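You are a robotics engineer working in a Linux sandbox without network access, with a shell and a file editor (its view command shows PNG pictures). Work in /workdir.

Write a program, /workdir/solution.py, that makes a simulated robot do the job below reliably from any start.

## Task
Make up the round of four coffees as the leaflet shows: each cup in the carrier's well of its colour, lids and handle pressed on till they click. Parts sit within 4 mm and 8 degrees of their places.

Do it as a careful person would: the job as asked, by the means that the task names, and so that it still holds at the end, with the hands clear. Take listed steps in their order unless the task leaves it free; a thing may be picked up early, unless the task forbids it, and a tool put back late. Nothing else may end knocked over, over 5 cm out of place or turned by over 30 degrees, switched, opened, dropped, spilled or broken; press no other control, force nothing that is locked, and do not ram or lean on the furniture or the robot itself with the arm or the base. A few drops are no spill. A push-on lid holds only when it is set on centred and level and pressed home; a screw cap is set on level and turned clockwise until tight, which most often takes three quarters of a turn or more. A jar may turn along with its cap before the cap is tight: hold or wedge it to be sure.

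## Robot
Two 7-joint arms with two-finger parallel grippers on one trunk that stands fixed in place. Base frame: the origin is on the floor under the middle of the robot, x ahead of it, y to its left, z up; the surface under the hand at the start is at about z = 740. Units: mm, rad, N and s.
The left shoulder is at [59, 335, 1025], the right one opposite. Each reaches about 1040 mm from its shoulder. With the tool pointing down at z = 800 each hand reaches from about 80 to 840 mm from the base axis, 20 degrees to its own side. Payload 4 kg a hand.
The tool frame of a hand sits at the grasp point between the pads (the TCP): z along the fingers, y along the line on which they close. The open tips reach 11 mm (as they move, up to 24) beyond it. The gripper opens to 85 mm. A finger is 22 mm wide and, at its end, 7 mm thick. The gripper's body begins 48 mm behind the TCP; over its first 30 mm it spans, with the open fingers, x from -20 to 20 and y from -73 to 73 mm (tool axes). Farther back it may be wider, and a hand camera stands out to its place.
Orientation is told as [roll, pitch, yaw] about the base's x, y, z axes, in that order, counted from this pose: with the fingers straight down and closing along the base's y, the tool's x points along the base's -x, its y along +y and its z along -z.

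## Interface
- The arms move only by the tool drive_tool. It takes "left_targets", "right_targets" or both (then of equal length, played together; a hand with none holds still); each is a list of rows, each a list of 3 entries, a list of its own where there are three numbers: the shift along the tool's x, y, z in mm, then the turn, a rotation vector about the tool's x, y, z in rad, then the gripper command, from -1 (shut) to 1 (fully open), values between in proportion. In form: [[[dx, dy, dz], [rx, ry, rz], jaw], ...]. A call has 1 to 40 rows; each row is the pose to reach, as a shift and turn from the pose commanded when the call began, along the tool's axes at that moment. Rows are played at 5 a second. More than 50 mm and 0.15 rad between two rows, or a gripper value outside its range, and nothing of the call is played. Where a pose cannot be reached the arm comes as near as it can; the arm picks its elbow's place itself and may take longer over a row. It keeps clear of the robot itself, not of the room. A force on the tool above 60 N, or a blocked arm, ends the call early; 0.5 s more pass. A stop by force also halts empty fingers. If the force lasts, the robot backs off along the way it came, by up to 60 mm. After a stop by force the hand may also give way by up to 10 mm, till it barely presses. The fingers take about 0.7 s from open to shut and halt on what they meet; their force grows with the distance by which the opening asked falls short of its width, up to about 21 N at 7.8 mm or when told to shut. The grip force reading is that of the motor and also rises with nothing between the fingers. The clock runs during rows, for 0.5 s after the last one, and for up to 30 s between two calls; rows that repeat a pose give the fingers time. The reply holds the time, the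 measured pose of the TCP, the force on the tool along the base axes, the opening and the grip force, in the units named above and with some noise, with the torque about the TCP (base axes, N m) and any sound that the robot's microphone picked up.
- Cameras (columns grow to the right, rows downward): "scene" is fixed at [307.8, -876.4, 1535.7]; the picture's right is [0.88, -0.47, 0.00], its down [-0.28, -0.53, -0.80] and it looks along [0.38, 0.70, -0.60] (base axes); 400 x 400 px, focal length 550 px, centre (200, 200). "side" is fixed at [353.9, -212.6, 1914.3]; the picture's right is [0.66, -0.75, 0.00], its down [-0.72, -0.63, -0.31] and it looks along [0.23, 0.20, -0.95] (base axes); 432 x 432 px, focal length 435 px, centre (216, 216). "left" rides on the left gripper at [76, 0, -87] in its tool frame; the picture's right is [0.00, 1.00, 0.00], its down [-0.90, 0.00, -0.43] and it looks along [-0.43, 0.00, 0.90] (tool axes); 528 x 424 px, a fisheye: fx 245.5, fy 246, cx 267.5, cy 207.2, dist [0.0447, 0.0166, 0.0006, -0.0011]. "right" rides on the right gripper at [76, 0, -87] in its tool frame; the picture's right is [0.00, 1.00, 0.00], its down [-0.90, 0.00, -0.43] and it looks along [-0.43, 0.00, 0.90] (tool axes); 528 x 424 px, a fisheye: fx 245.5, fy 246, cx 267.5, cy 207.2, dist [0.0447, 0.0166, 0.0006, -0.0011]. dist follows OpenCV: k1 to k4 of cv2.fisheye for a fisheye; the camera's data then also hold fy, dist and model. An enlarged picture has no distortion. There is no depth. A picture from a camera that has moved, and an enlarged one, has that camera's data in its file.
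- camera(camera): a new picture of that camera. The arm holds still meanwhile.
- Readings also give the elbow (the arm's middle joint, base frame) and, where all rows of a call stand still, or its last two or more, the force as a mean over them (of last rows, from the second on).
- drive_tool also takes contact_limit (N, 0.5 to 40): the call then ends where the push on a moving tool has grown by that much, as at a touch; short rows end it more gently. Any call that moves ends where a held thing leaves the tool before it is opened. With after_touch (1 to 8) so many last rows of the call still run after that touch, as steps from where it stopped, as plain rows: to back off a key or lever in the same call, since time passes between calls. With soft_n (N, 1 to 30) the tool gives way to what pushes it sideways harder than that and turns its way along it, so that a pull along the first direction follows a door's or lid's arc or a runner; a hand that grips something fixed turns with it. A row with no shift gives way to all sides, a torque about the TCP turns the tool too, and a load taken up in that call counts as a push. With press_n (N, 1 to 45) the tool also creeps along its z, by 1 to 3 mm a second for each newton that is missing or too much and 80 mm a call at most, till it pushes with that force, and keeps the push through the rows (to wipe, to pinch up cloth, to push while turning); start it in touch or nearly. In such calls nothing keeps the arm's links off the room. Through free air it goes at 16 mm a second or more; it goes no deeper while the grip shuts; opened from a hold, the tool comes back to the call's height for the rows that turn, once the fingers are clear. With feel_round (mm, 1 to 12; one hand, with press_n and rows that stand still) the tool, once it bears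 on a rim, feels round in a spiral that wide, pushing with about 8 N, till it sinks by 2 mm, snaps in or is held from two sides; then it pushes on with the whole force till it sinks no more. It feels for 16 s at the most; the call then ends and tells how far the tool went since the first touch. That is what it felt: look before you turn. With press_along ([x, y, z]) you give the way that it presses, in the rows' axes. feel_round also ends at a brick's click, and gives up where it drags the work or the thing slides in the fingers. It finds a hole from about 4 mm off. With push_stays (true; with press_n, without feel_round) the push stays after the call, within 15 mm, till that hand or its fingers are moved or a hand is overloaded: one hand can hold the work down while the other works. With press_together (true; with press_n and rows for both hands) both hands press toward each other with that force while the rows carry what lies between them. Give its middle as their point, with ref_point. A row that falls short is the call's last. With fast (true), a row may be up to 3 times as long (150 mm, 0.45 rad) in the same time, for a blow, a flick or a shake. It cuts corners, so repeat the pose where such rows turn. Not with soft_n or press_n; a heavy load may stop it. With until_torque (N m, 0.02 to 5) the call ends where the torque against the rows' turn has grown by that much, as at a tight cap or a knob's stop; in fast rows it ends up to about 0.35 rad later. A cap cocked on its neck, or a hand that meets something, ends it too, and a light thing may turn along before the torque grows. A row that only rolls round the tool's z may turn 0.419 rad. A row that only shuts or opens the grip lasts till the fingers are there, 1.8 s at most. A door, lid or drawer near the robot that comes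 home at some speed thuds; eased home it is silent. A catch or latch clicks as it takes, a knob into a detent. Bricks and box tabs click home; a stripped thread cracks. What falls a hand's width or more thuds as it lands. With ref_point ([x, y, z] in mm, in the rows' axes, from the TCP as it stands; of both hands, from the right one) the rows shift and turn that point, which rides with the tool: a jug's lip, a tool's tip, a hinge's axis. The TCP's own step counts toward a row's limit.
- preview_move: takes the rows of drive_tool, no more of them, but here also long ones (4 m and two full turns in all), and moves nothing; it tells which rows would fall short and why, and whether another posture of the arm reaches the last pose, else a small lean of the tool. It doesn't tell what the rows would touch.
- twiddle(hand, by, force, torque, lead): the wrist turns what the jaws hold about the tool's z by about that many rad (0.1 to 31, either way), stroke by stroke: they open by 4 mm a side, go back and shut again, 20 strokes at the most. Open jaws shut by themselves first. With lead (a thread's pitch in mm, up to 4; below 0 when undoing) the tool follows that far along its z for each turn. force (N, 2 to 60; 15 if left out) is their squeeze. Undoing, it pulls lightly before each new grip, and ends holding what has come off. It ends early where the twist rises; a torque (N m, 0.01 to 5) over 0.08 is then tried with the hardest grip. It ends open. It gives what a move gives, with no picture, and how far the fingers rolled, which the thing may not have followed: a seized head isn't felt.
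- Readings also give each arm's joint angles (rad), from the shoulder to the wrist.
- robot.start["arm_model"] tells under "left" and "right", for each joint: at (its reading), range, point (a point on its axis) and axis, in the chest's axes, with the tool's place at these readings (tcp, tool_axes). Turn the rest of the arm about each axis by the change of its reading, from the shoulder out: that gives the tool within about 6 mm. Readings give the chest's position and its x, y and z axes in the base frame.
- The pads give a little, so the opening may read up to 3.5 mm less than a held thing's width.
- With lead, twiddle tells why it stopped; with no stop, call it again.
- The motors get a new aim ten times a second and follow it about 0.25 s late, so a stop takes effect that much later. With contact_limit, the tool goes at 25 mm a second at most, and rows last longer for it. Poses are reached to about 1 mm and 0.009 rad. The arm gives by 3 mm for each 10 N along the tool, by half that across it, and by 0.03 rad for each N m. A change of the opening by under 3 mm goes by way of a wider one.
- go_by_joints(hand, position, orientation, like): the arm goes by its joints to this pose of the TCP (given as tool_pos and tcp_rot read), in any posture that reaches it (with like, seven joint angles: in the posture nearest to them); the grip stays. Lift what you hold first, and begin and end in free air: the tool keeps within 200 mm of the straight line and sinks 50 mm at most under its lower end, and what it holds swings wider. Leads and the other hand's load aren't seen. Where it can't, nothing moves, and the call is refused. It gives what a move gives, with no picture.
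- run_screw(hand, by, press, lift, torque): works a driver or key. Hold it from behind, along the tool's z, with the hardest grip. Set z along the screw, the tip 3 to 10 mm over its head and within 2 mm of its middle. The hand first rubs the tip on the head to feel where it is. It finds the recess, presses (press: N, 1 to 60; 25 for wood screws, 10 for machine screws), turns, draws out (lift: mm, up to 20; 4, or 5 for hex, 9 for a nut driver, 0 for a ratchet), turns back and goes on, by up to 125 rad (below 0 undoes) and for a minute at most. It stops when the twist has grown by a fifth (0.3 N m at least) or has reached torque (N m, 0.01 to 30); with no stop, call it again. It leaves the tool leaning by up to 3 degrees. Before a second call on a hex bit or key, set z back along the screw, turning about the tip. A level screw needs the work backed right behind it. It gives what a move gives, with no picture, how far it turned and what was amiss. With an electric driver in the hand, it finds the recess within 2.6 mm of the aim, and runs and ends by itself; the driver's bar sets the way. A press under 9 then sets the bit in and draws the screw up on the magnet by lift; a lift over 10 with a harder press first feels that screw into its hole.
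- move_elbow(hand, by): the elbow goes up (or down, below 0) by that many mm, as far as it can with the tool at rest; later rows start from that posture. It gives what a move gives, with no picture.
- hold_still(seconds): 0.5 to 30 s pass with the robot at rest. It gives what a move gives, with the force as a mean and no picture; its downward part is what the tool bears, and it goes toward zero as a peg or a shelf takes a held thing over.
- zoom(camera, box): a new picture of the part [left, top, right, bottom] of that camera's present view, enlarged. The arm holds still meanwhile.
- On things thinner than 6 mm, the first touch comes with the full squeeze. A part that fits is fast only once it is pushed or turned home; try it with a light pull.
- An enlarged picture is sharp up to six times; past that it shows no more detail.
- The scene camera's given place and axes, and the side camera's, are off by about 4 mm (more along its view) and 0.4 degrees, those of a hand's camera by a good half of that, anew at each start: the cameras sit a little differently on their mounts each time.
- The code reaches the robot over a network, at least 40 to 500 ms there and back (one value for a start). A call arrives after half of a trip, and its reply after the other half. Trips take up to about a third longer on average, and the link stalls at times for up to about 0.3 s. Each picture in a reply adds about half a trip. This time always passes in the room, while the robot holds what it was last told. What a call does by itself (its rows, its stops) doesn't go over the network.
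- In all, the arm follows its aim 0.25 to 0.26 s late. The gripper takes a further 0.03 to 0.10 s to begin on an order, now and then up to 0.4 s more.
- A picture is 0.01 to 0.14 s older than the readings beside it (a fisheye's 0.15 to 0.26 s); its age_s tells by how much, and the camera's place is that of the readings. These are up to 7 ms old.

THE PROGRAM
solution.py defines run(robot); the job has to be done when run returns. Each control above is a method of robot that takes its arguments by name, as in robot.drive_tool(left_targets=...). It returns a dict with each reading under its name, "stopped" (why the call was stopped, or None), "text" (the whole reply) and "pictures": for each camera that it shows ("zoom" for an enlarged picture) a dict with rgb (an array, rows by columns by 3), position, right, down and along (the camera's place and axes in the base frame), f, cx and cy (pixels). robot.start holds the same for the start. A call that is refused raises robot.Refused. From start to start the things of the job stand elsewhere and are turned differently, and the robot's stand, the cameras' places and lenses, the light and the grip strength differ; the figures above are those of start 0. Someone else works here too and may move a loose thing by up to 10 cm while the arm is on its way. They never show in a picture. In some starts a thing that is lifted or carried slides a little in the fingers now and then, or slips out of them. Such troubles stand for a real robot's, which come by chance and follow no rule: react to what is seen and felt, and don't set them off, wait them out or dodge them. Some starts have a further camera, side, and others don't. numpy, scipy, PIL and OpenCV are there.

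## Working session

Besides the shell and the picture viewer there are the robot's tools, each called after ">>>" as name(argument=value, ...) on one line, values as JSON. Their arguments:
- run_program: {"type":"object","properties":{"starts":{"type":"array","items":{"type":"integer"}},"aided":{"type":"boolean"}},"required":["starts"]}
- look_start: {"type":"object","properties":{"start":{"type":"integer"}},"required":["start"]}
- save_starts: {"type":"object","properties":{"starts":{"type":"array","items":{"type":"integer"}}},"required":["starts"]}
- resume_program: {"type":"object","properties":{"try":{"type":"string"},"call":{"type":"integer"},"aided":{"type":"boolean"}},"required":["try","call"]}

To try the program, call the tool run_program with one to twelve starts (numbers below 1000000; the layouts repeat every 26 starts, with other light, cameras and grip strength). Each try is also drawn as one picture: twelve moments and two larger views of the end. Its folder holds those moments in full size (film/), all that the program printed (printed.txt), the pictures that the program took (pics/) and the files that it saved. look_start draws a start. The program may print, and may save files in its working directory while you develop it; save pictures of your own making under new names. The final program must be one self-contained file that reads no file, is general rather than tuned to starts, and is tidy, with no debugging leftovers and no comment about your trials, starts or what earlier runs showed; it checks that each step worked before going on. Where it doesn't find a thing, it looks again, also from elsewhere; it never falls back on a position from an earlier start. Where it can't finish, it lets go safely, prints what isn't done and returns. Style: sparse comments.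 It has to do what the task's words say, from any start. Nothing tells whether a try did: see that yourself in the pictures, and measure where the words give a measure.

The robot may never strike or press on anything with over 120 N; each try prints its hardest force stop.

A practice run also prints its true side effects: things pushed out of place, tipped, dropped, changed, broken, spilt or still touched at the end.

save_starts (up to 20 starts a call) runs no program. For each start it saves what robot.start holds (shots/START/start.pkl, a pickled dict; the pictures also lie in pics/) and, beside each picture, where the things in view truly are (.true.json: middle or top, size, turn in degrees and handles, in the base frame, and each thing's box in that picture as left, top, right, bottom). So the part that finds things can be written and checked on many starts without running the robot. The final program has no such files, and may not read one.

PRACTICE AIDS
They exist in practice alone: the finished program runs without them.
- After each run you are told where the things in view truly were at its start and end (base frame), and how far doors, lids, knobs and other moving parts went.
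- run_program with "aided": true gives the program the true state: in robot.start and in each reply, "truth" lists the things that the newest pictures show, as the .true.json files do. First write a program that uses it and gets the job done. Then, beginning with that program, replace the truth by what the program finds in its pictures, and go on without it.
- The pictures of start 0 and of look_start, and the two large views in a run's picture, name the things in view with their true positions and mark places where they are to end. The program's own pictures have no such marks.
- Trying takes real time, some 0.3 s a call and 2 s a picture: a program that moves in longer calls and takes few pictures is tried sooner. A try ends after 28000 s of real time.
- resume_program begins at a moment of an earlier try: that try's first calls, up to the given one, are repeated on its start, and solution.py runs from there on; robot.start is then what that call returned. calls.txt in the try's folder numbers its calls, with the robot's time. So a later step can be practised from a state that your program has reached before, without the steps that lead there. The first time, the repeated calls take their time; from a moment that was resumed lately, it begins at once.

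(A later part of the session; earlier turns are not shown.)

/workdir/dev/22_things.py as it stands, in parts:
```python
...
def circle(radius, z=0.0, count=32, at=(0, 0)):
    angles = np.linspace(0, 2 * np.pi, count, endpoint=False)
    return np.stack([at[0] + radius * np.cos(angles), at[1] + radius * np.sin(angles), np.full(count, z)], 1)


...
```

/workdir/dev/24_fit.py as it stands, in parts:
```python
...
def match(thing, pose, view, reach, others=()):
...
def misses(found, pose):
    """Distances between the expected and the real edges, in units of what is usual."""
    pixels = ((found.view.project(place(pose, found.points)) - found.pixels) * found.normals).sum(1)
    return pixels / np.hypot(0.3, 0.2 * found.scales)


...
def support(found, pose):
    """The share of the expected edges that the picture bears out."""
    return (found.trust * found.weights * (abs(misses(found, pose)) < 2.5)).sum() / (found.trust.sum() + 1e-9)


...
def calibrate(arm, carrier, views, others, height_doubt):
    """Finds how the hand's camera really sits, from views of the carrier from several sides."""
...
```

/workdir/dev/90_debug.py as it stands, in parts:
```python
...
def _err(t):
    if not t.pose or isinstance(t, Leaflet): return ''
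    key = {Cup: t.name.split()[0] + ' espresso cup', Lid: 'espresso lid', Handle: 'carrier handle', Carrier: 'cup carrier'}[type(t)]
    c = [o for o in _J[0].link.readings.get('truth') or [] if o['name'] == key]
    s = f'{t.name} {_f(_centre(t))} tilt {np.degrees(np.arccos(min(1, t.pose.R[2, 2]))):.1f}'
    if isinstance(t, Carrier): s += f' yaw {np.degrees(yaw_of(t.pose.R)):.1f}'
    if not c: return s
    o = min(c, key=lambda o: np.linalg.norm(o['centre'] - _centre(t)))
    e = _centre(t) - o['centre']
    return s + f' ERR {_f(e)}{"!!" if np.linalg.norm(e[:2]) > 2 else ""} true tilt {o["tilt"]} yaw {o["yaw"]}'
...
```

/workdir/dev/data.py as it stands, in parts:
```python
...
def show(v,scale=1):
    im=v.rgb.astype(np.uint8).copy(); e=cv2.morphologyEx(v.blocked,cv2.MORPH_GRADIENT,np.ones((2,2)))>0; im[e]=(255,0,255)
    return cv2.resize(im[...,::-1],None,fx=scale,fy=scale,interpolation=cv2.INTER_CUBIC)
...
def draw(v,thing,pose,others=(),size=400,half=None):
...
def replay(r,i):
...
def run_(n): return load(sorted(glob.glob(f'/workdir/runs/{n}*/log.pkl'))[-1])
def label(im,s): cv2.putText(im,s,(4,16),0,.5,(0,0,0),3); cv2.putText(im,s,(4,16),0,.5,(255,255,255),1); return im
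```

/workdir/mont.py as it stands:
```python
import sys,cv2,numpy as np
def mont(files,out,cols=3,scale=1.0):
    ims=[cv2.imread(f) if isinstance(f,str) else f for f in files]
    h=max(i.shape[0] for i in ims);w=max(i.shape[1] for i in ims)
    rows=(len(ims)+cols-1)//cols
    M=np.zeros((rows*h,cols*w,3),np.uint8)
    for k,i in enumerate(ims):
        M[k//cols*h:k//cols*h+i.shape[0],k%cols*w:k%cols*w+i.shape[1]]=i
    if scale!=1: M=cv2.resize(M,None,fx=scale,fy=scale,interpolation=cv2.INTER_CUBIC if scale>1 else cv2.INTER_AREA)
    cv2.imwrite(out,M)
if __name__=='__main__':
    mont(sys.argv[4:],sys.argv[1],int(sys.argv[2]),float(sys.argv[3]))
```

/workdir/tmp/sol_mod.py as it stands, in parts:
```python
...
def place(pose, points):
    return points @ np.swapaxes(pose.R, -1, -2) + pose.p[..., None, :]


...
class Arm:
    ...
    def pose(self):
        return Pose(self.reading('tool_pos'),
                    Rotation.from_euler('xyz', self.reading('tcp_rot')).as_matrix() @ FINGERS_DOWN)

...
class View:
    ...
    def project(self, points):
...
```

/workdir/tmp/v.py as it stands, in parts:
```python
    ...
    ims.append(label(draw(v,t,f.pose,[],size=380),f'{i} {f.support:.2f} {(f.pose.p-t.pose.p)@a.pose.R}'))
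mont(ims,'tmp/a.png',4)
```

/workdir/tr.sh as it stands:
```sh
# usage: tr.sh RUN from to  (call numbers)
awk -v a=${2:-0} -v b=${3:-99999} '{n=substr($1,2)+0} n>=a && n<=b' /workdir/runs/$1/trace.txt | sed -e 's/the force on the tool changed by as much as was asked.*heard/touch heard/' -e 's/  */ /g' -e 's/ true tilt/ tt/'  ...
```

```bash
cd /workdir && W=170 sh tr.sh 014_start5 | head -150
```

```text
[0 0s] find leaflet False 
[3 9s] at left (470 540 1080) yaw (-157) tilt (0) j (-0.2 0.4 0.4 1.3 -0.1 1.5 0.2)
[6 16s] at right (565 -285 1027) yaw (-175) tilt (14) j (-0.3 0.4 -0.6 1.6 0.2 1.0 -0.2)
[8 17s] pic 0 right
[8 17s] measure True sup 0.89/673 carrier (534.4 -96.1 755.5) tilt 0.0 yaw -13.7 ERR (0.4 -1.1 0.5) tt 0 yaw -14.0
[8 17s] find carrier True (534.4 -96.1 740.0)
[8 17s] measure False sup 0.42/136 red cup (555.0 175.0 784.0) tilt 0.0 ERR (-4.0 -3.0 -1.0)!! tt 0 yaw -157.0
[8 17s] measure True sup 0.61/147 red cup (555.1 186.6 784.0) tilt 0.0 ERR (-3.9 8.6 -1.0)!! tt 0 yaw -157.0
[8 17s] find red cup True (555.1 186.6 811.0)
[8 17s] measure False sup 0.49/139 green cup (505.0 300.0 784.0) tilt 0.0 ERR (-3.0 -12.0 17.0)!! tt 0 yaw -155.0
[8 17s] measure False sup 0.67/139 green cup (505.0 310.0 767.0) tilt 0.0 ERR (-3.0 -2.0 0.0)!! tt 0 yaw -155.0
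[8 17s] measure False sup 0.08/136 green cup (765.0 610.0 767.0) tilt 0.0 ERR (257.0 298.0 0.0)!! tt 0 yaw -155.0
[8 17s] measure False sup 0.02/104 green cup (760.0 580.0 784.0) tilt 0.0 ERR (252.0 268.0 17.0)!! tt 0 yaw -155.0
[8 17s] measure False sup 0.08/136 green cup (745.0 590.0 784.0) tilt 0.0 ERR (237.0 278.0 17.0)!! tt 0 yaw -155.0
[8 17s] find green cup False 
[8 17s] measure False sup 0.34/143 blue cup (655.0 165.0 784.0) tilt 0.0 ERR (-1.0 -1.0 -1.0) tt 0 yaw 90.0
[8 17s] measure False sup 0.35/147 blue cup (655.0 165.0 784.0) tilt 0.0 ERR (-1.0 -1.0 -1.0) tt 0 yaw 90.0
[8 17s] measure False sup 0.13/142 blue cup (665.0 150.0 784.0) tilt 0.0 ERR (9.0 -16.0 -1.0)!! tt 0 yaw 90.0
[8 17s] measure False sup 0.10/146 blue cup (665.0 150.0 784.0) tilt 0.0 ERR (9.0 -16.0 -1.0)!! tt 0 yaw 90.0
[8 17s] measure False sup 0.40/143 blue cup (665.0 170.0 767.0) tilt 0.0 ERR (9.0 4.0 -18.0)!! tt 0 yaw 90.0
[8 17s] measure False sup 0.12/147 blue cup (665.0 170.0 767.0) tilt 0.0 ERR (9.0 4.0 -18.0)!! tt 0 yaw 90.0
[8 17s] measure False sup 0.12/141 blue cup (655.0 185.0 767.0) tilt 0.0 ERR (-1.0 19.0 -18.0)!! tt 0 yaw 90.0
[8 17s] measure False sup 0.24/146 blue cup (655.0 185.0 767.0) tilt 0.0 ERR (-1.0 19.0 -18.0)!! tt 0 yaw 90.0
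[8 17s] measure False sup 0.14/143 blue cup (665.0 180.0 784.0) tilt 0.0 ERR (9.0 14.0 -1.0)!! tt 0 yaw 90.0
[8 17s] measure False sup 0.36/147 blue cup (665.0 180.0 784.0) tilt 0.0 ERR (9.0 14.0 -1.0)!! tt 0 yaw 90.0
[8 17s] measure False sup 0.06/126 blue cup (485.0 -180.0 767.0) tilt 0.0 ERR (-171.0 -346.0 -18.0)!! tt 0 yaw 90.0
[8 17s] measure False sup 0.00/128 blue cup (485.0 -180.0 767.0) tilt 0.0 ERR (-171.0 -346.0 -18.0)!! tt 0 yaw 90.0
[8 17s] find blue cup False 
[8 17s] measure True sup 0.53/105 yellow cup (666.7 248.0 784.0) tilt 0.0 ERR (0.7 -1.0 -1.0) tt 0 yaw -153.0
[8 17s] find yellow cup True (666.7 248.0 811.0)
[8 17s] measure True sup 0.86/87 lid (699.3 -184.7 748.0) tilt 0.0 ERR (-0.7 4.3 0.0)!! tt 0 yaw -19.0
[8 17s] find lid True (699.3 -184.7 740.0)
[8 17s] measure True sup 0.99/71 lid (633.2 -279.8 748.0) tilt 0.0 ERR (-0.8 3.2 0.0)!! tt 0 yaw 162.0
[8 17s] find lid True (633.2 -279.8 740.0)
[8 17s] measure True sup 0.78/91 lid (702.7 -25.3 748.0) tilt 0.0 ERR (-1.3 3.7 0.0)!! tt 0 yaw -162.0
[8 17s] find lid True (702.7 -25.3 740.0)
[8 17s] measure True sup 0.93/87 lid (627.2 -405.5 748.0) tilt 0.0 ERR (0.2 1.5 0.0) tt 0 yaw 17.0
[8 17s] find lid True (627.2 -405.5 740.0)
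[8 17s] measure True sup 0.83/154 handle (478.4 -312.7 748.0) tilt 90.0 ERR (-0.6 2.3 0.0)!! tt 90 yaw -22.0
[8 17s] find handle True (501.0 -256.6 748.0)
[10 27s] at right (470 -540 1080) yaw (157) tilt (0) j (-0.7 0.4 -0.4 1.3 0.1 1.5 -0.0)
[12 30s] at left (516 232 1027) yaw (167) tilt (14) j (0.3 0.2 0.1 1.7 -0.0 1.0 0.0)
[14 31s] pic 1 left
[14 31s] measure False sup 0.15/119 green cup (500.0 305.0 784.0) tilt 0.0 ERR (-8.0 -7.0 17.0)!! tt 0 yaw -155.0
[14 31s] measure False sup 0.48/139 green cup (500.0 305.0 784.0) tilt 0.0 ERR (-8.0 -7.0 17.0)!! tt 0 yaw -155.0
[14 31s] measure False sup 0.31/115 green cup (505.0 305.0 767.0) tilt 0.0 ERR (-3.0 -7.0 0.0)!! tt 0 yaw -155.0
[14 31s] measure True sup 0.51/139 green cup (508.9 311.1 767.0) tilt 0.0 ERR (0.9 -0.9 0.0) tt 0 yaw -155.0
[14 31s] find green cup True (508.9 311.1 794.0)
[14 31s] measure False sup 0.28/119 blue cup (655.0 165.0 784.0) tilt 0.0 ERR (-1.0 -1.0 -1.0) tt 0 yaw 90.0
[14 31s] measure False sup 0.34/143 blue cup (655.0 165.0 784.0) tilt 0.0 ERR (-1.0 -1.0 -1.0) tt 0 yaw 90.0
[14 31s] measure False sup 0.21/122 blue cup (665.0 150.0 784.0) tilt 0.0 ERR (9.0 -16.0 -1.0)!! tt 0 yaw 90.0
[14 31s] measure False sup 0.13/142 blue cup (665.0 150.0 784.0) tilt 0.0 ERR (9.0 -16.0 -1.0)!! tt 0 yaw 90.0
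[14 31s] measure True sup 0.57/116 blue cup (660.2 165.6 767.0) tilt 0.0 ERR (4.2 -0.4 -18.0)!! tt 0 yaw 90.0
[14 31s] find blue cup True (660.2 165.6 794.0)
[14 31s] == serve red cup cpu 10
[16 39s] at left (549 -77 943) yaw (52) tilt (6) j (0.5 0.9 -0.3 0.8 0.2 1.4 1.5)
[18 40s] pic 2 left
[18 40s] measure True sup 0.62/722 carrier (535.5 -95.5 755.5) tilt 0.0 yaw -13.9 ERR (1.5 -0.5 0.5) tt 0 yaw -14.0
[20 44s] at left (514 -33 861) yaw (109) tilt (20) j (0.4 0.7 -0.2 1.6 -0.1 0.6 0.8)
[22 45s] pic 3 left
[22 45s] measure True sup 0.34/699 carrier (534.8 -95.2 755.5) tilt 0.0 yaw -13.8 ERR (0.8 -0.2 0.5) tt 0 yaw -14.0
[24 51s] at left (518 -111 866) yaw (-136) tilt (0) j (1.0 1.0 0.5 1.0 -0.4 1.3 -1.3)
[26 52s] pic 4 left
[26 52s] measure True sup 0.37/667 carrier (532.8 -95.6 755.5) tilt 0.0 yaw -14.0 ERR (-1.2 -0.6 0.5) tt 0 yaw -14.0
[26 52s] tuned left (0.5 0.4 -4.1) (-0.0003 0.0013 -0.0000) table (740.0) carrier (534.3 -95.2 755.5) tilt 0.0 yaw -13.9 ERR (0.3 -0.2 0.5) tt 0 yaw -14.0
[28 56s] at left (555 187 846) yaw (-113) tilt (0) j (0.7 0.7 0.6 1.6 -0.5 1.0 -1.0)
[30 57s] pic 5 left
[30 57s] measure False sup 0.29/131 red cup (555.1 186.6 784.0) tilt 0.0 ERR (-3.9 8.6 -1.0)!! tt 0 yaw -157.0
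[30 57s] measure True sup 0.65/136 red cup (558.7 177.6 784.0) tilt 0.0 ERR (-0.3 -0.4 -1.0) tt 0 yaw -157.0
[30 57s] measure True sup 0.79/135 green cup (507.6 312.3 767.0) tilt 0.0 ERR (-0.4 0.3 0.0) tt 0 yaw -155.0
[30 57s] measure False sup 0.22/142 blue cup (660.2 165.6 767.0) tilt 0.0 ERR (4.2 -0.4 -18.0)!! tt 0 yaw 90.0
[30 57s] measure True sup 0.67/142 blue cup (656.8 166.0 784.0) tilt 0.0 ERR (0.8 0.0 -1.0) tt 0 yaw 90.0
[30 57s] measure True sup 0.99/136 yellow cup (665.8 248.8 784.0) tilt 0.0 ERR (-0.2 -0.2 -1.0) tt 0 yaw -153.0
[34 63s] pic 6 left
[34 63s] measure True sup 0.64/139 red cup (558.5 177.5 784.0) tilt 0.0 ERR (-0.5 -0.5 -1.0) tt 0 yaw -157.0
[39 69s] jaw 0 -> 50.6 grip 23.1 (558.2 177.5 814.1) F (0.3 -0.1 0.6)
[42 72s] pic 7 left
[42 72s] hold sup 0.86/105 (1.1 -0.3 2.1) open 50.6 red cup (558.3 177.1 859.8) tilt 0.1 ERR (0.3 0.1 -0.2) tt 0 yaw -157.0
[44 76s] at left (460 -78 889) yaw (-138) tilt (0) j (1.1 0.8 0.5 1.3 -0.4 1.2 -1.3)
[46 77s] pic 8 left
[46 77s] hold sup 0.88/103 (1.3 0.1 1.5) open 50.6 red cup (460.6 -74.8 860.5) tilt 0.4 ERR (0.6 0.2 0.5) tt 0 yaw 178.0
[46 77s] measure True sup 0.94/622 carrier (534.2 -94.8 755.5) tilt 0.0 yaw -13.9 ERR (0.2 0.2 0.5) tt 0 yaw -14.0
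[46 77s] measure True sup 0.77/89 lid (699.1 -187.4 748.0) tilt 0.0 ERR (-0.9 1.6 0.0) tt 0 yaw -19.0
[46 77s] measure True sup 0.76/87 lid (633.7 -281.6 748.0) tilt 0.0 ERR (-0.3 1.4 0.0) tt 0 yaw 162.0
[48 79s] at left (500 -40 889) yaw (-138) tilt (0) j (1.0 0.8 0.5 1.3 -0.4 1.2 -1.2)
[51 84s] pic 9 left
[51 84s] hold sup 0.74/104 (1.3 0.1 1.5) open 50.6 red cup (501.4 -38.8 804.8) tilt 0.2 ERR (0.4 0.2 -0.2) tt 0 yaw 178.0
[51 84s] stayed True [(np.float64(0.91), 460)]
[55 91s]  row 14 (left hand): touch  (499.3 -40.5 803.0) F (0.0 0.2 0.0) open 50.6
[55 91s] brought (1.0)
[57 92s] pic 10 left
[57 92s] hold sup 0.81/82 (0.5 -0.1 2.7) open 50.6 red cup (499.2 -40.5 773.3) tilt 1.2 ERR (-0.8 -0.5 -0.7) tt 0 yaw 178.0
[57 92s] stayed True [(np.float64(0.78), 425)]
[58 94s] jaw 66.0 -> 65.9 grip 0.1 (499.3 -40.6 802.9) F (0.4 -0.1 0.2)
[61 97s] pic 11 left
[61 97s] measure True sup 0.87/522 carrier (534.6 -94.9 755.5) tilt 0.0 yaw -13.9 ERR (0.6 0.1 0.5) tt 0 yaw -14.0
[61 97s] measure True sup 0.86/112 red cup (499.3 -39.3 773.5) tilt 0.0 ERR (0.3 -0.3 -0.5) tt 0 yaw 177.0
[61 97s] == serve green cup cpu 15
[63 102s] at left (508 312 849) yaw (124) tilt (0) j (0.1 0.6 0.1 1.8 -0.0 0.8 1.0)
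[65 103s] pic 12 left
[65 103s] measure True sup 0.80/131 green cup (507.8 312.4 767.0) tilt 0.0 ERR (-0.2 0.4 0.0) tt 0 yaw -155.0
[65 103s] measure True sup 0.95/75 yellow cup (666.0 249.1 784.0) tilt 0.0 ERR (0.0 0.1 -1.0) tt 0 yaw -153.0
[69 109s] pic 13 left
[69 109s] measure True sup 0.78/139 green cup (507.5 312.3 767.0) tilt 0.0 ERR (-0.5 0.3 0.0) tt 0 yaw -155.0
[75 116s] jaw 0 -> 49.9 grip 23.8 (508.3 311.8 795.9) F (-0.1 0.0 -0.5)
[78 119s] pic 14 left
[78 119s] hold sup 0.79/104 (-0.9 0.0 1.9) open 49.9 green cup (508.0 311.6 860.9) tilt 0.0 ERR (0.0 -0.4 -0.1) tt 0 yaw -155.0
[80 123s] at left (593 -7 889) yaw (87) tilt (0) j (0.5 0.9 -0.1 0.9 0.1 1.3 1.0)
[82 125s] pic 15 left
[82 125s] hold sup 0.91/104 (-0.8 0.3 2.2) open 49.9 green cup (592.4 -6.5 859.9) tilt 0.5 ERR (-0.6 0.5 -0.1) tt 0 yaw 169.0
[82 125s] measure True sup 0.91/544 carrier (534.5 -95.2 755.5) tilt 0.0 yaw -14.0 ERR (0.5 -0.2 0.5) tt 0 yaw -14.0
[82 125s] measure True sup 0.99/95 lid (703.7 -28.7 748.0) tilt 0.0 ERR (-0.3 0.3 0.0) tt 0 yaw -162.0
[82 125s] measure True sup 0.92/110 red cup (499.2 -39.2 773.5) tilt 0.0 ERR (0.2 -0.2 -0.5) tt 0 yaw 177.0
[84 127s] at left (590 -63 889) yaw (87) tilt (0) j (0.6 1.0 -0.1 0.8 0.1 1.4 0.9)
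[87 132s] pic 16 left
[87 132s] hold sup 0.78/102 (-0.8 0.3 2.2) open 49.9 green cup (590.0 -61.8 805.0) tilt 0.5 ERR (0.0 0.2 -1.0) tt 0 yaw 169.0
[87 132s] stayed True [(np.float64(0.89), 525), (np.float64(0.84), 83)]
[93 141s]  row 14 (left hand): touch  (590.0 -62.8 802.9) F (0.0 0.0 0.0) open 49.9
[93 141s] brought (0.2)
[95 142s] pic 17 left
[95 142s] hold sup 0.74/80 (-0.8 0.3 2.2) open 49.9 green cup (589.7 -62.0 773.7) tilt 0.0 ERR (-0.3 0.0 -0.3) tt 0 yaw 168.0
[95 142s] stayed True [(np.float64(0.84), 478), (np.float64(0.91), 64)]
[96 144s] jaw 66.0 -> 66.4 grip 0.1 (589.9 -62.8 802.9) F (-1.1 0.4 0.1)
[99 147s] pic 18 left
[99 147s] measure True sup 0.87/510 carrier (534.6 -95.2 755.5) tilt 0.0 yaw -13.9 ERR (0.6 -0.2 0.5) tt 0 yaw -14.0
[99 147s] measure True sup 0.86/112 green cup (590.0 -61.8 773.5) tilt 0.0 ERR (0.0 0.2 -0.5) tt 0 yaw 168.0
[99 147s] == serve blue cup cpu 18
[101 151s] at left (657 166 849) yaw (124) tilt (0) j (0.3 0.9 -0.0 1.1 0.0 1.1 0.7)
[103 152s] pic 19 left
[103 152s] measure True sup 0.63/133 blue cup (655.9 166.7 784.0) tilt 0.0 ERR (-0.1 0.7 -1.0) tt 0 yaw 90.0
[107 157s] pic 20 left
[107 157s] measure True sup 0.58/138 blue cup (655.6 166.7 784.0) tilt 0.0 ERR (-0.4 0.7 -1.0) tt 0 yaw 90.0
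[109 160s] jaw 0 -> 50.6 grip 23.6 (655.5 166.7 813.7) F (-1.0 0.4 0.1)
[112 163s] pic 21 left
[112 163s] hold sup 0.73/102 (0.0 -0.0 2.7) open 50.6 blue cup (654.6 167.1 860.4) tilt 0.0 ERR (-0.4 1.1 -0.6) tt 0 yaw 90.0
[114 167s] at left (482 -74 890) yaw (87) tilt (0) j (0.7 0.8 -0.2 1.2 0.1 1.1 0.8)
[116 169s] pic 22 left
[116 169s] hold sup 0.87/101 (1.5 0.1 1.0) open 50.6 blue cup (481.6 -74.1 862.6) tilt 0.3 ERR (-0.4 -0.1 0.6) tt 0 yaw 54.0
[116 169s] measure True sup 0.91/513 carrier (534.4 -95.1 755.5) tilt 0.0 yaw -13.9 ERR (0.4 -0.1 0.5) tt 0 yaw -14.0
[116 169s] measure True sup 0.80/90 lid (699.3 -187.6 748.0) tilt 0.0 ERR (-0.7 1.4 0.0) tt 0 yaw -19.0
[116 169s] measure True sup 0.76/89 lid (703.7 -28.4 748.0) tilt 0.0 ERR (-0.3 0.6 0.0) tt 0 yaw -162.0
[116 169s] measure False sup 0.65/17 red cup (499.0 -39.2 773.5) tilt 0.0 ERR (-0.0 -0.2 -0.5) tt 0 yaw 177.0
[116 169s] measure True sup 0.73/115 green cup (590.9 -61.2 773.5) tilt 0.0 ERR (0.9 0.8 -0.5) tt 0 yaw 168.0
[118 171s] at left (479 -127 888) yaw (87) tilt (0) j (0.8 0.9 -0.1 1.0 0.1 1.2 0.7)
[121 176s] pic 23 left
[121 176s] hold sup 0.73/103 (1.5 0.1 1.0) open 50.6 blue cup (479.8 -129.0 805.0) tilt 0.5 ERR (-0.2 -0.0 1.0) tt 0 yaw 54.0
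[121 176s] stayed True [(np.float64(0.84), 361), (np.float64(0.66), 21), (np.float64(0.53), 17)]
[124 182s]  row 13 (left hand): touch  (478.5 -127.4 802.9) F (0.3 0.1 0.4) open 50.6
[124 182s] brought (1.4)
[126 183s] pic 24 left
```

View /workdir/start0/pics/000_scene.png

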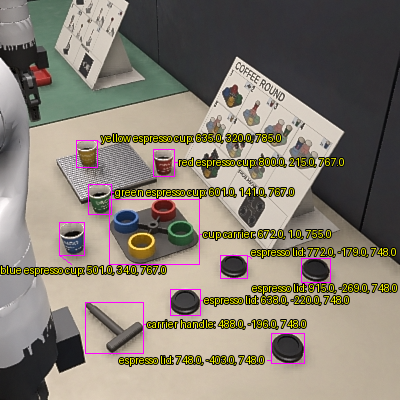

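```bash
cd /workdir && W=150 sh tr.sh 014_start5 160 215 | head -70; cat > tmp/c1.py <<'E'
from data import *
for name in ('014_start5','014_start12'):
    r=run_(name)
    idx=[i for i,l in enumerate(r.log) if l['cam']=='right'][1:4]
    vs=[]
    for i in idx:
        sc,a,v=replay(r,i); vs.append(v)
    others=sc.others(sc.carrier)
    res=calibrate(a,sc.carrier,vs,others,0.1)
    print(name,idx,res.support,a.mount_error,res.pose.p,[round(support(match(sc.carrier,res.pose,v,1.5,others),res.pose),2) for v in vs])
    cv2.imwrite(f'tmp/{name}.png',np.hstack([draw(v,sc.carrier,res.pose,others,520) for v in vs]))
cv2.imwrite('tmp/a.png',np.vstack([cv2.imread(f'tmp/{n}.png') for n in ('014_start5','014_start12')]))
E
export PYTHONPATH=dev:$PYTHONPATH OMP_NUM_THREADS=1 OPENBLAS_NUM_THREADS=1; python3 tmp/c1.py; nproc
```

```text
[160 228s] pic 31 left
[160 228s] hold sup 0.86/72 (-0.8 0.2 2.9) open 49.5 yellow cup (568.0 -149.1 772.4) tilt 1.6 ERR (-1.0 0.9 -1.6) tt 0 yaw 171.0
[160 228s] stayed True [(np.float64(0.73), 133), (np.float64(0.0), 0), (np.float64(0.0), 0), (np.float64(0.0), 0)]
[161 231s] jaw 66.0 -> 66.5 grip 0.1 (569.1 -149.7 802.6) F (0.0 -0.3 0.3)
[164 234s] pic 32 left
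[164 234s] measure True sup 0.68/248 carrier (534.5 -95.4 755.5) tilt 0.0 yaw -13.7 ERR (-0.5 -0.4 0.5) tt 0 yaw -14.0
[164 234s] measure True sup 0.80/109 yellow cup (568.8 -150.1 773.5) tilt 0.0 ERR (-0.2 -0.1 -0.5) tt 0 yaw 171.0
[164 234s] == cover lid cpu 24
[166 240s] at left (470 540 1080) yaw (-157) tilt (0) j (-0.2 0.4 0.5 1.3 -0.2 1.5 0.2)
[168 243s] at right (522 -74 943) yaw (121) tilt (6) j (0.4 0.6 -0.3 1.4 0.3 1.2 -1.8)
[170 244s] pic 33 right
[170 244s] measure True sup 0.55/382 carrier (536.8 -93.7 755.5) tilt 0.0 yaw -13.5 ERR (1.8 1.3 0.5)!! tt 0 yaw -14.0
[172 247s] at right (457 -70 850) yaw (164) tilt (29) j (0.8 0.6 -0.1 2.0 1.0 0.6 -2.0)
[174 249s] pic 34 right
[174 249s] measure True sup 0.66/385 carrier (534.3 -92.7 755.5) tilt 0.0 yaw -13.3 ERR (-0.7 2.3 0.5)!! tt 0 yaw -14.0
[176 254s] at right (543 -114 866) yaw (-67) tilt (0) j (-0.1 1.0 -1.2 1.4 1.0 1.3 0.9)
[178 256s] pic 35 right
[178 256s] measure True sup 0.66/324 carrier (532.2 -95.8 755.5) tilt 0.0 yaw -13.7 ERR (-2.8 -0.8 0.5)!! tt 0 yaw -14.0
[178 256s] SETBACK the views of the carrier do not agree
[179 258s] == cover lid cpu 26
[182 266s] at right (520 -75 943) yaw (121) tilt (6) j (0.3 0.7 -0.5 1.4 0.4 1.2 -1.9)
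[184 267s] pic 36 right
[184 267s] measure True sup 0.55/390 carrier (536.8 -93.7 755.5) tilt 0.0 yaw -13.5 ERR (1.8 1.3 0.5)!! tt 0 yaw -14.0
[186 270s] at right (457 -70 850) yaw (164) tilt (29) j (0.6 0.6 -0.4 2.0 1.2 0.7 -2.1)
[188 272s] pic 37 right
[188 272s] measure True sup 0.69/382 carrier (534.2 -92.6 755.5) tilt 0.0 yaw -13.3 ERR (-0.8 2.4 0.5)!! tt 0 yaw -14.0
[190 277s] at right (543 -114 866) yaw (-67) tilt (0) j (-0.2 1.1 -1.3 1.4 1.0 1.4 0.8)
[192 278s] pic 38 right
[192 278s] measure True sup 0.65/325 carrier (532.2 -95.7 755.5) tilt 0.0 yaw -13.6 ERR (-2.8 -0.7 0.5)!! tt 0 yaw -14.0
[192 278s] SETBACK the views of the carrier do not agree
[193 281s] == cover lid cpu 29
[196 289s] at right (520 -75 943) yaw (121) tilt (6) j (0.2 0.7 -0.6 1.4 0.5 1.3 -2.0)
[198 290s] pic 39 right
[198 290s] measure True sup 0.53/393 carrier (536.9 -93.8 755.5) tilt 0.0 yaw -13.5 ERR (1.9 1.2 0.5)!! tt 0 yaw -14.0
[200 293s] at right (457 -70 850) yaw (164) tilt (29) j (0.5 0.6 -0.5 2.0 1.2 0.8 -2.2)
[202 294s] pic 40 right
[202 294s] measure True sup 0.64/382 carrier (534.1 -92.7 755.5) tilt 0.0 yaw -13.3 ERR (-0.9 2.3 0.5)!! tt 0 yaw -14.0
[204 300s] at right (543 -114 866) yaw (-67) tilt (0) j (-0.2 1.1 -1.3 1.4 1.0 1.4 0.8)
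[206 301s] pic 41 right
[206 301s] measure True sup 0.69/325 carrier (532.3 -95.6 755.5) tilt 0.0 yaw -13.7 ERR (-2.7 -0.6 0.5)!! tt 0 yaw -14.0
[206 301s] SETBACK the views of the carrier do not agree
[207 304s] == cover lid cpu 32
[210 312s] at right (520 -75 943) yaw (121) tilt (6) j (0.2 0.7 -0.6 1.4 0.5 1.3 -1.9)
[212 313s] pic 42 right
[212 313s] measure True sup 0.58/390 carrier (536.9 -93.6 755.5) tilt 0.0 yaw -13.5 ERR (1.9 1.4 0.5)!! tt 0 yaw -14.0
[214 316s] at right (457 -70 850) yaw (164) tilt (29) j (0.5 0.6 -0.5 2.0 1.2 0.8 -2.2)
014_start5 [33, 34, 35] 0.5425313156313454 [ 1.54 -0.47  1.43  0.    0.    0.  ] [534.35 -95.04 739.99] [np.float64(0.55), np.float64(0.74), np.float64(0.74)]
014_start12 [35, 36, 37] 0.5773170811615651 [-0.12  1.19  1.69  0.    0.    0.  ] [414.16 -53.12 739.99] [np.float64(0.57), np.float64(0.65), np.float64(0.63)]
1
```

View /workdir/tmp/a.png

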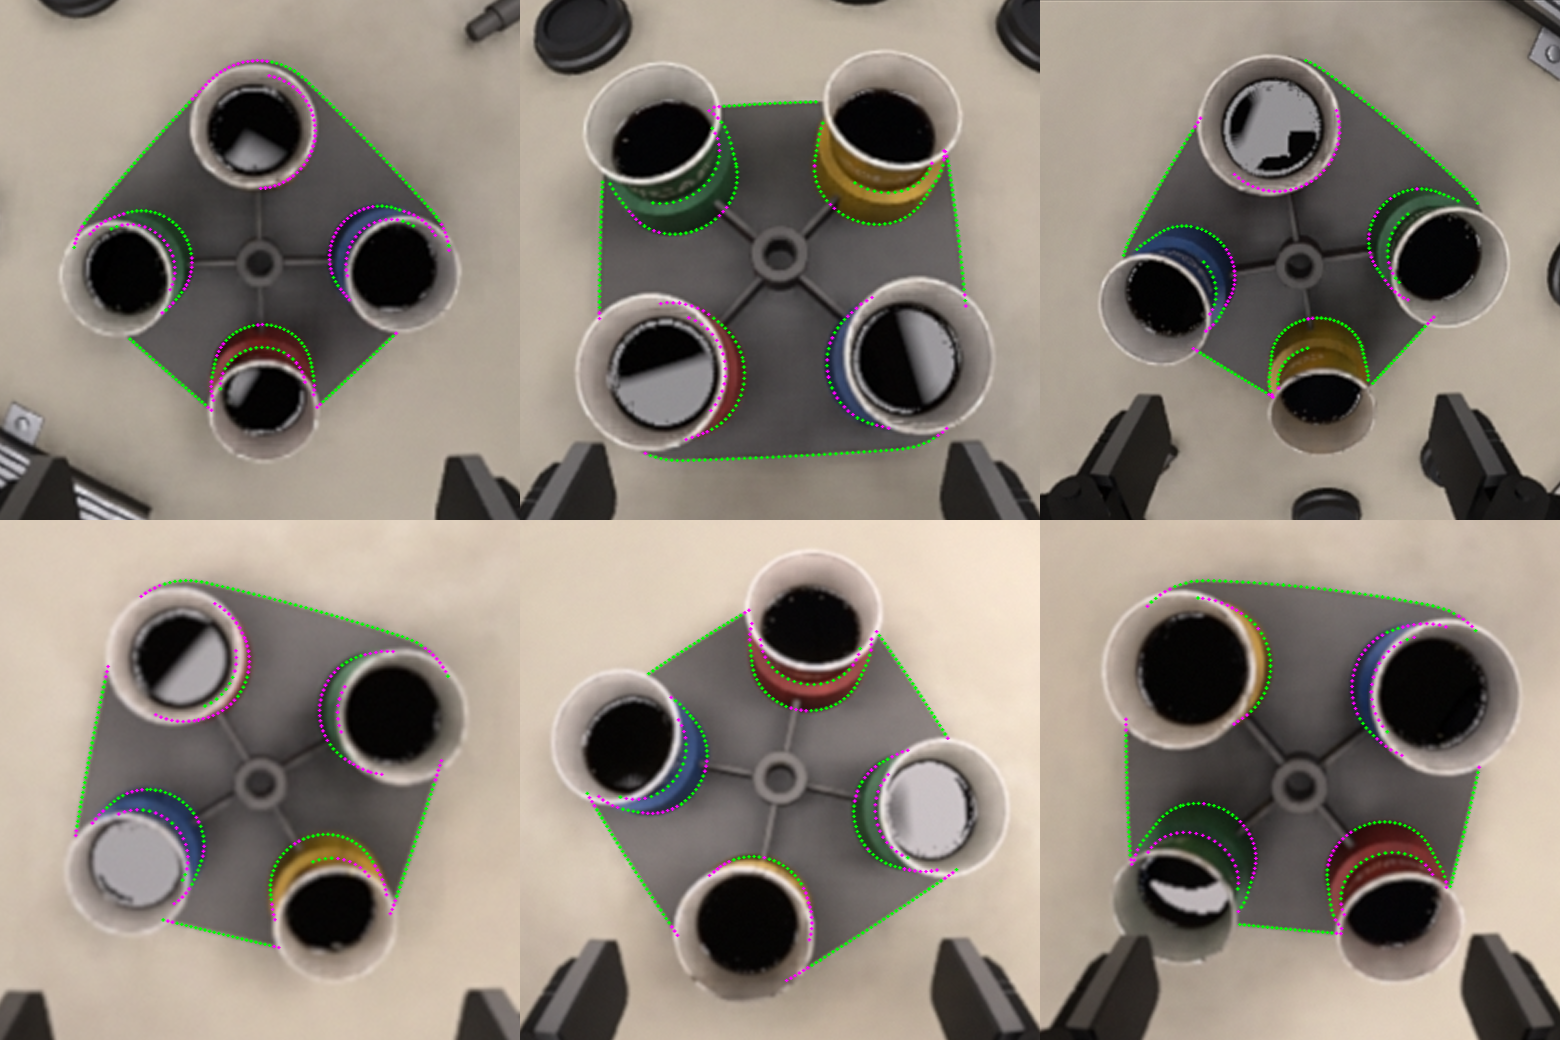

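```bash
cd /workdir && grep -n "serve yellow" runs/014_start2/trace.txt | head -3; W=165 sh tr.sh 014_start2 135 200 | head -60
```

```text
138:[136 222s] == serve yellow cup cpu 19
163:[165 269s] == serve yellow cup cpu 21
180:[182 292s] == serve yellow cup cpu 23
[136 222s] pic 27 left
[136 222s] measure True sup 0.71/396 carrier (597.1 7.0 755.5) tilt 0.0 yaw -89.3 ERR (-0.9 0.0 0.5) tt 0 yaw -90.0
[136 222s] measure True sup 0.85/112 blue cup (550.4 53.3 773.5) tilt 0.0 ERR (-0.6 0.3 -0.5) tt 0 yaw -153.0
[136 222s] == serve yellow cup cpu 19
[138 226s] at left (505 400 849) yaw (101) tilt (0) j (-0.3 0.6 -0.1 1.8 0.1 0.8 1.4)
[140 228s] pic 28 left
[140 228s] measure True sup 0.92/131 yellow cup (505.4 399.3 767.0) tilt 0.0 ERR (-0.6 0.3 -0.0) tt 0 yaw 178.0
[144 235s] pic 29 left
[144 235s] measure True sup 0.83/140 yellow cup (505.6 399.6 767.0) tilt 0.0 ERR (-0.4 0.6 -0.0) tt 0 yaw 178.0
[148 241s] jaw 0 -> 49.1 grip 43.5 (505.4 399.6 796.9) F (-0.9 0.2 2.5)
[151 245s] pic 30 left
[151 245s] hold sup 0.87/101 (0.6 0.4 2.3) open 49.1 yellow cup (505.4 399.1 861.1) tilt 0.2 ERR (-0.6 0.1 0.1) tt 0 yaw 178.0
[153 250s] at left (582 7 889) yaw (57) tilt (0) j (0.4 0.9 -0.3 1.0 0.3 1.3 1.4)
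[155 251s] pic 31 left
[155 251s] hold sup 0.58/102 (-0.2 0.5 1.8) open 49.1 yellow cup (581.5 7.6 859.4) tilt 0.4 ERR (1.5 0.6 -1.6) tt 5 yaw 134.0
[155 251s] measure True sup 0.89/377 carrier (597.0 7.1 755.5) tilt 0.0 yaw -89.5 ERR (-1.0 0.1 0.5) tt 0 yaw -90.0
[155 251s] measure True sup 0.80/90 lid (740.3 -129.8 748.0) tilt 0.0 ERR (-0.7 1.2 -0.0) tt 0 yaw 175.0
[155 251s] measure True sup 1.00/93 lid (612.3 -186.4 748.0) tilt 0.0 ERR (-0.7 1.6 -0.0) tt 0 yaw 141.0
[155 251s] measure False sup 0.00/0 red cup (642.2 53.0 773.5) tilt 0.0 ERR (0.2 0.0 -0.5) tt 0 yaw -26.0
[155 251s] measure True sup 0.77/114 green cup (642.8 -38.6 773.5) tilt 0.0 ERR (-0.2 0.4 -0.5) tt 0 yaw 95.0
[155 251s] measure True sup 0.85/72 blue cup (550.9 54.1 773.5) tilt 0.0 ERR (-0.1 1.1 -0.5) tt 0 yaw -153.0
[157 254s] at left (552 -40 889) yaw (57) tilt (0) j (0.5 0.9 -0.3 1.0 0.3 1.3 1.4)
[160 259s] pic 32 left
[160 259s] hold sup 0.32/99 (-0.2 0.5 1.8) open 48.6 yellow cup (551.5 -39.4 804.7) tilt 0.1 ERR (2.5 -0.4 -7.3)!! tt 6 yaw 134.0
[160 259s] stayed True [(np.float64(0.73), 252), (np.float64(0.0), 0), (np.float64(0.47), 14), (np.float64(0.38), 12)]
[163 265s]  row 8 (left hand): touch  (552.8 -39.3 817.9) F (0.3 -0.5 0.4) open 48.6
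[163 265s] brought (15.6)
[163 265s] SETBACK the yellow cup did not go into its well
[165 269s] == serve yellow cup cpu 21
[167 271s] at left (582 6 889) yaw (57) tilt (0) j (0.4 0.9 -0.3 1.0 0.3 1.3 1.4)
[169 272s] pic 33 left
[169 272s] hold sup 0.45/98 (-0.2 0.5 1.8) open 48.6 yellow cup (581.1 7.6 860.7) tilt 0.1 ERR (2.1 -0.4 -7.3)!! tt 6 yaw 134.0
[169 272s] measure True sup 0.87/380 carrier (597.1 6.8 755.5) tilt 0.0 yaw -89.5 ERR (-0.9 -0.2 0.5) tt 0 yaw -90.0
[169 272s] measure True sup 0.81/90 lid (740.6 -130.1 748.0) tilt 0.0 ERR (-0.4 0.9 -0.0) tt 0 yaw 175.0
[169 272s] measure True sup 1.00/93 lid (612.5 -186.9 748.0) tilt 0.0 ERR (-0.5 1.1 -0.0) tt 0 yaw 141.0
[169 272s] measure False sup 0.00/0 red cup (642.2 52.8 773.5) tilt 0.0 ERR (0.2 -0.2 -0.5) tt 0 yaw -26.0
[169 272s] measure True sup 0.81/114 green cup (643.0 -38.8 773.5) tilt 0.0 ERR (-0.0 0.2 -0.5) tt 0 yaw 95.0
[169 272s] measure True sup 0.83/70 blue cup (551.0 53.9 773.5) tilt 0.0 ERR (0.0 0.9 -0.5) tt 0 yaw -153.0
[171 276s] at left (552 -40 889) yaw (57) tilt (0) j (0.5 0.9 -0.3 1.0 0.3 1.3 1.4)
[174 280s] pic 34 left
[174 280s] hold sup 0.28/98 (-0.2 0.5 1.8) open 48.6 yellow cup (551.3 -39.0 805.1) tilt 0.1 ERR (2.3 -0.0 -6.9)!! tt 6 yaw 134.0
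[174 280s] stayed True [(np.float64(0.74), 249), (np.float64(0.0), 0), (np.float64(0.47), 14), (np.float64(0.35), 14)]
[180 289s]  row 7 (left hand): touch  (552.6 -40.1 818.2) F (0.8 -1.1 -0.1) open 48.6
[180 289s] brought (15.9)
[180 289s] SETBACK the yellow cup did not go into its well
[182 292s] == serve yellow cup cpu 23
[184 295s] at left (582 6 889) yaw (57) tilt (0) j (0.4 0.9 -0.3 1.0 0.3 1.3 1.4)
[186 296s] pic 35 left
[186 296s] hold sup 0.45/97 (-0.2 0.5 1.8) open 48.6 yellow cup (581.2 6.8 860.3) tilt 0.5 ERR (2.2 -0.2 -6.7)!! tt 6 yaw 134.0
[186 296s] measure True sup 0.89/379 carrier (597.3 6.9 755.5) tilt 0.0 yaw -89.5 ERR (-0.7 -0.1 0.5) tt 0 yaw -90.0
[186 296s] measure True sup 0.81/91 lid (740.9 -130.0 748.0) tilt 0.0 ERR (-0.1 1.0 -0.0) tt 0 yaw 175.0
[186 296s] measure True sup 1.00/93 lid (612.8 -186.8 748.0) tilt 0.0 ERR (-0.2 1.2 -0.0) tt 0 yaw 141.0
[186 296s] measure False sup 0.00/0 red cup (642.5 52.9 773.5) tilt 0.0 ERR (0.5 -0.1 -0.5) tt 0 yaw -26.0
[186 296s] measure True sup 0.84/113 green cup (643.2 -38.8 773.5) tilt 0.0 ERR (0.2 0.2 -0.5) tt 0 yaw 95.0
[186 296s] measure True sup 0.83/71 blue cup (551.3 54.0 773.5) tilt 0.0 ERR (0.3 1.0 -0.5) tt 0 yaw -153.0
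[188 299s] at left (552 -40 889) yaw (57) tilt (0) j (0.5 0.9 -0.3 1.0 0.3 1.3 1.3)
[191 304s] pic 36 left
[191 304s] hold sup 0.35/96 (-0.2 0.5 1.8) open 48.6 yellow cup (551.5 -38.7 805.0) tilt 0.5 ERR (2.5 -0.7 -7.0)!! tt 6 yaw 134.0
[191 304s] stayed True [(np.float64(0.72), 253), (np.float64(0.0), 0), (np.float64(0.52), 15), (np.float64(0.44), 14)]
[196 312s]  row 8 (left hand): touch  (552.6 -39.3 818.1) F (0.4 0.1 -0.4) open 48.6
```

```bash
cd /workdir && n=$(grep "stand_handle" runs/014_start0/trace.txt | head -1 | sed 's/^\[\([0-9]*\).*/\1/'); W=185 sh tr.sh 014_start0 $n $((n+62)) | head -70
```

```text
[369 480s] jaw 70.0 -> 71.1 grip 0.1 (717.9 -45.7 808.8) F (-0.1 0.6 0.2)
[369 480s] == stand_handle cpu 36
[372 486s] at right (420 -161 1027) yaw (-155) tilt (14) j (-0.4 0.2 -1.0 1.9 0.2 0.9 -0.2)
[374 488s] pic 67 right
[374 488s] measure True sup 0.85/154 handle (488.3 -195.6 748.0) tilt 90.0 ERR (0.3 0.4 -0.0) tt 90 yaw 17.0
[374 488s] find handle True (470.1 -137.9 748.0)
[376 492s] at right (494 -215 854) yaw (108) tilt (32) j (-0.5 0.8 -0.6 1.7 -0.2 0.9 -1.2)
[378 493s] pic 68 right
[378 493s] measure True sup 0.81/134 handle (487.8 -195.4 748.0) tilt 90.0 ERR (-0.2 0.6 -0.0) tt 90 yaw 17.0
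[378 493s] measure True sup 0.83/289 carrier (672.3 3.6 755.5) tilt 0.0 yaw -91.1 ERR (-0.7 2.6 0.5)!! tt 0 yaw -91.0
[382 500s] pic 69 right
[382 500s] measure True sup 0.84/107 handle (487.6 -194.9 748.0) tilt 90.0 ERR (-0.4 1.1 -0.0) tt 90 yaw 17.0
[385 504s] jaw 0 -> 16.3 grip 20.5 (493.7 -214.2 767.2) F (0.2 -0.4 -0.1)
[388 508s] pic 70 right
[388 508s] hold sup 0.93/69 (-57.9 0.1 59.8) open 16.3 handle (488.1 -194.5 842.5) tilt 89.8 ERR (-0.9 1.5 -0.5) tt 90 yaw 17.0
[390 512s] at right (548 -65 911) yaw (-151) tilt (14) j (0.0 0.7 -0.8 1.6 0.7 0.8 -0.5)
[392 514s] pic 71 right
[392 514s] hold sup 0.47/72 (-57.9 0.1 59.8) open 16.3 handle (548.4 -64.0 882.2) tilt 43.1 ERR (-0.6 -0.0 -1.8) tt 44 yaw 116.0
[392 514s] measure True sup 0.73/368 carrier (672.0 1.4 755.5) tilt 0.0 yaw -91.2 ERR (-1.0 0.4 0.5) tt 0 yaw -91.0
[392 514s] measure False sup 0.00/2 red cup (719.7 46.9 773.5) tilt 0.0 ERR (1.7 0.9 -0.5) tt 0 yaw -95.0
[392 514s] measure False sup 0.00/1 green cup (716.4 -45.7 773.5) tilt 0.0 ERR (-0.6 0.3 -0.5) tt 0 yaw -63.0
[392 514s] measure False sup 0.00/0 blue cup (626.7 48.9 773.5) tilt 0.0 ERR (-1.3 -0.1 -0.5) tt 0 yaw 53.0
[392 514s] measure False sup 0.36/21 yellow cup (625.3 -43.3 773.5) tilt 0.0 ERR (-1.7 -0.3 -0.5) tt 0 yaw 26.0
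[392 514s] measure True sup 0.85/35 lid (717.7 46.7 802.5) tilt 0.0 ERR (-0.3 0.7 -0.5) tt 0 yaw 122.0
[392 514s] measure True sup 0.91/85 lid (626.5 -43.1 802.5) tilt 0.0 ERR (0.5 -0.1 -0.5) tt 0 yaw -101.0
[392 514s] measure True sup 0.94/97 lid (627.2 49.3 802.5) tilt 0.0 ERR (-0.8 0.3 -0.5) tt 0 yaw -156.0
[392 514s] measure True sup 0.78/94 lid (717.3 -45.5 802.5) tilt 0.0 ERR (0.3 0.5 -0.5) tt 0 yaw -22.0
[394 518s] at right (658 16 916) yaw (134) tilt (58) j (0.9 1.2 0.0 0.8 1.0 1.5 -1.9)
[397 523s] pic 72 right
[397 523s] hold sup 0.46/71 (-57.9 0.1 59.8) open 16.3 handle (671.5 1.4 833.8) tilt 0.1 ERR (0.5 -0.6 -2.2) tt 1 yaw 40.0
[397 523s] stayed True [(np.float64(0.83), 18), (np.float64(0.0), 0), (np.float64(0.0), 0), (np.float64(0.0), 0), (np.float64(0.0), 0), (np.float64(1.0), 63), (np.float64(0.98), 64), (n
[400 527s]  row 5 (right hand): touch  (658.3 15.4 845.7) F (0.8 0.1 1.4) open 16.3
[400 527s] brought (14.8)
[400 527s] SETBACK the handle did not go into its socket
[402 530s] == stand_handle cpu 38
[404 534s] at right (548 -66 911) yaw (-151) tilt (14) j (0.0 0.7 -0.7 1.6 0.6 0.8 -0.5)
[406 535s] pic 73 right
[406 535s] hold sup 0.45/75 (-57.9 0.1 59.8) open 16.3 handle (547.4 -66.8 881.2) tilt 43.3 ERR (-0.6 -0.8 -1.8) tt 45 yaw 116.0
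[406 535s] measure True sup 0.74/367 carrier (672.0 1.5 755.5) tilt 0.0 yaw -91.2 ERR (-1.0 0.5 0.5) tt 0 yaw -91.0
[406 535s] measure False sup 0.00/3 red cup (719.8 47.0 773.5) tilt 0.0 ERR (1.8 1.0 -0.5)!! tt 0 yaw -95.0
[406 535s] measure False sup 0.00/3 green cup (716.4 -45.6 773.5) tilt 0.0 ERR (-0.6 0.4 -0.5) tt 0 yaw -63.0
[406 535s] measure False sup 0.00/0 blue cup (626.8 49.0 773.5) tilt 0.0 ERR (-1.2 0.0 -0.5) tt 0 yaw 53.0
[406 535s] measure False sup 0.42/20 yellow cup (625.3 -43.2 773.5) tilt 0.0 ERR (-0.7 -0.2 -0.5) tt 0 yaw 26.0
[406 535s] measure True sup 0.81/32 lid (717.7 46.9 802.5) tilt 0.0 ERR (-0.3 0.9 -0.5) tt 0 yaw 122.0
[406 535s] measure True sup 0.91/85 lid (626.6 -42.9 802.5) tilt 0.0 ERR (0.6 0.1 -0.5) tt 0 yaw -101.0
[406 535s] measure True sup 0.92/96 lid (627.3 49.4 802.5) tilt 0.0 ERR (-0.7 0.4 -0.5) tt 0 yaw -156.0
[406 535s] measure True sup 0.80/95 lid (717.4 -45.4 802.5) tilt 0.0 ERR (0.4 0.6 -0.5) tt 0 yaw -22.0
[408 540s] at right (658 16 916) yaw (134) tilt (58) j (0.9 1.1 0.1 0.8 0.9 1.4 -1.9)
[411 544s] pic 74 right
[411 544s] hold sup 0.43/71 (-57.9 0.1 59.8) open 16.3 handle (671.4 1.2 832.8) tilt 0.3 ERR (0.4 -0.8 -2.2) tt 1 yaw 40.0
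[411 544s] stayed True [(np.float64(0.79), 19), (np.float64(0.0), 0), (np.float64(0.0), 0), (np.float64(0.0), 0), (np.float64(0.0), 0), (np.float64(1.0), 63), (np.float64(0.98), 63), (n
[417 551s]  row 5 (right hand): touch  (657.3 15.1 845.8) F (0.3 0.0 0.1) open 16.3
[417 551s] brought (14.9)
[417 551s] SETBACK the handle did not go into its socket
[419 554s] == stand_handle cpu 40
[421 558s] at right (548 -66 911) yaw (-151) tilt (14) j (0.0 0.7 -0.7 1.6 0.6 0.8 -0.5)
[423 560s] pic 75 right
[423 560s] hold sup 0.43/75 (-57.9 0.1 59.8) open 16.3 handle (549.1 -66.2 882.0) tilt 43.2 ERR (-0.9 -0.2 -2.0) tt 45 yaw 116.0
[423 560s] measure True sup 0.74/365 carrier (671.9 1.3 755.5) tilt 0.0 yaw -91.2 ERR (-1.1 0.3 0.5) tt 0 yaw -91.0
[423 560s] measure False sup 0.00/2 red cup (719.6 46.8 773.5) tilt 0.0 ERR (1.6 0.8 -0.5) tt 0 yaw -95.0
[423 560s] measure False sup 0.28/6 green cup (716.3 -45.8 773.5) tilt 0.0 ERR (-0.7 0.2 -0.5) tt 0 yaw -63.0
[423 560s] measure False sup 0.00/0 blue cup (626.6 48.7 773.5) tilt 0.0 ERR (-1.4 -0.3 -0.5) tt 0 yaw 53.0
[423 560s] measure False sup 0.34/21 yellow cup (625.2 -43.5 773.5) tilt 0.0 ERR (-0.8 -0.5 -0.5) tt 0 yaw 26.0
[423 560s] measure True sup 0.81/34 lid (717.6 46.6 802.5) tilt 0.0 ERR (-0.4 0.6 -0.5) tt 0 yaw 122.0
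[423 560s] measure True sup 0.91/84 lid (626.4 -43.1 802.5) tilt 0.0 ERR (0.4 -0.1 -0.5) tt 0 yaw -101.0
[423 560s] measure True sup 0.95/98 lid (627.2 49.2 802.5) tilt 0.0 ERR (-0.8 0.2 -0.5) tt 0 yaw -156.0
[423 560s] measure True sup 0.78/95 lid (717.2 -45.6 802.5) tilt 0.0 ERR (0.2 0.4 -0.5) tt 0 yaw -22.0
[425 564s] at right (658 15 916) yaw (134) tilt (58) j (0.9 1.2 0.1 0.8 0.9 1.4 -1.9)
[428 569s] pic 76 right
[428 569s] hold sup 0.38/62 (-57.9 0.1 59.8) open 16.3 handle (672.6 1.7 832.4) tilt 0.5 ERR (0.6 -0.3 -1.6) tt 2 yaw 37.0
```

```bash
cd /workdir && cat > tmp/c2.py <<'E'
from data import *
ims=[]
for name,idx in (('014_start2',(30,31,32,33)),('014_start0',(70,71,72,76))):
    r=run_(name)
    for i in idx:
        sc,a,v=replay(r,i)
        t=a.load
        im=show(v,1.0)
        f=match(t,t.pose,v,1.5,sc.others(t)); px=v.project(place(t.pose,f.points)); e=misses(f,t.pose)
        k=1.5; im=show(v,k)
        for p,w,m in zip(px,f.weights,e): cv2.circle(im,tuple((((p+.5)*k-.5)*8).round().astype(int)),9,(0,255,0) if w>.5 and abs(m)<2.5 else (255,0,255),-1,cv2.LINE_AA,3)
        ims.append(label(im[40:,200:600].copy(),f'{name} {i}'))
        print([ (o['centre'],o['tilt'],o['yaw']) for o in v.truth if o['name'] in ('carrier handle' if name[-1]=='0' else 'yellow espresso cup',)], a.pose.p)
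cv2.imwrite('tmp/a.png',np.vstack([np.hstack(ims[:4]),np.hstack(ims[4:])]))
print([o for o in v.truth if 'handle' in o['name']])
E
export PYTHONPATH=dev:$PYTHONPATH OMP_NUM_THREADS=1 OPENBLAS_NUM_THREADS=1; python3 tmp/c2.py
```

```text
[([506.0, 399.0, 861.0], 0, 178.0)] [505.7 399.6 890.4]
[([580.0, 7.0, 861.0], 5, 134.0)] [581.8   7.  888.2]
[([549.0, -39.0, 812.0], 6, 134.0)] [551.9 -39.7 833.5]
[([579.0, 8.0, 868.0], 6, 134.0)] [581.4   7.2 889.5]
[([489.0, -196.0, 843.0], 90, 17.0)] [ 494.3 -213.9  862.2]
[([549.0, -64.0, 884.0], 44, 116.0)] [548.  -64.2 910.5]
[([671.0, 2.0, 836.0], 1, 40.0)] [658.   15.6 854.2]
[([672.0, 2.0, 834.0], 2, 37.0)] [659.   15.7 852.9]
[{'name': 'carrier handle', 'centre': [672.0, 2.0, 834.0], 'size': [76.0, 16.0, 121.0], 'yaw': 37.0, 'tilt': 2, 'foot_top_z': [773.0, 895.0]}]
```

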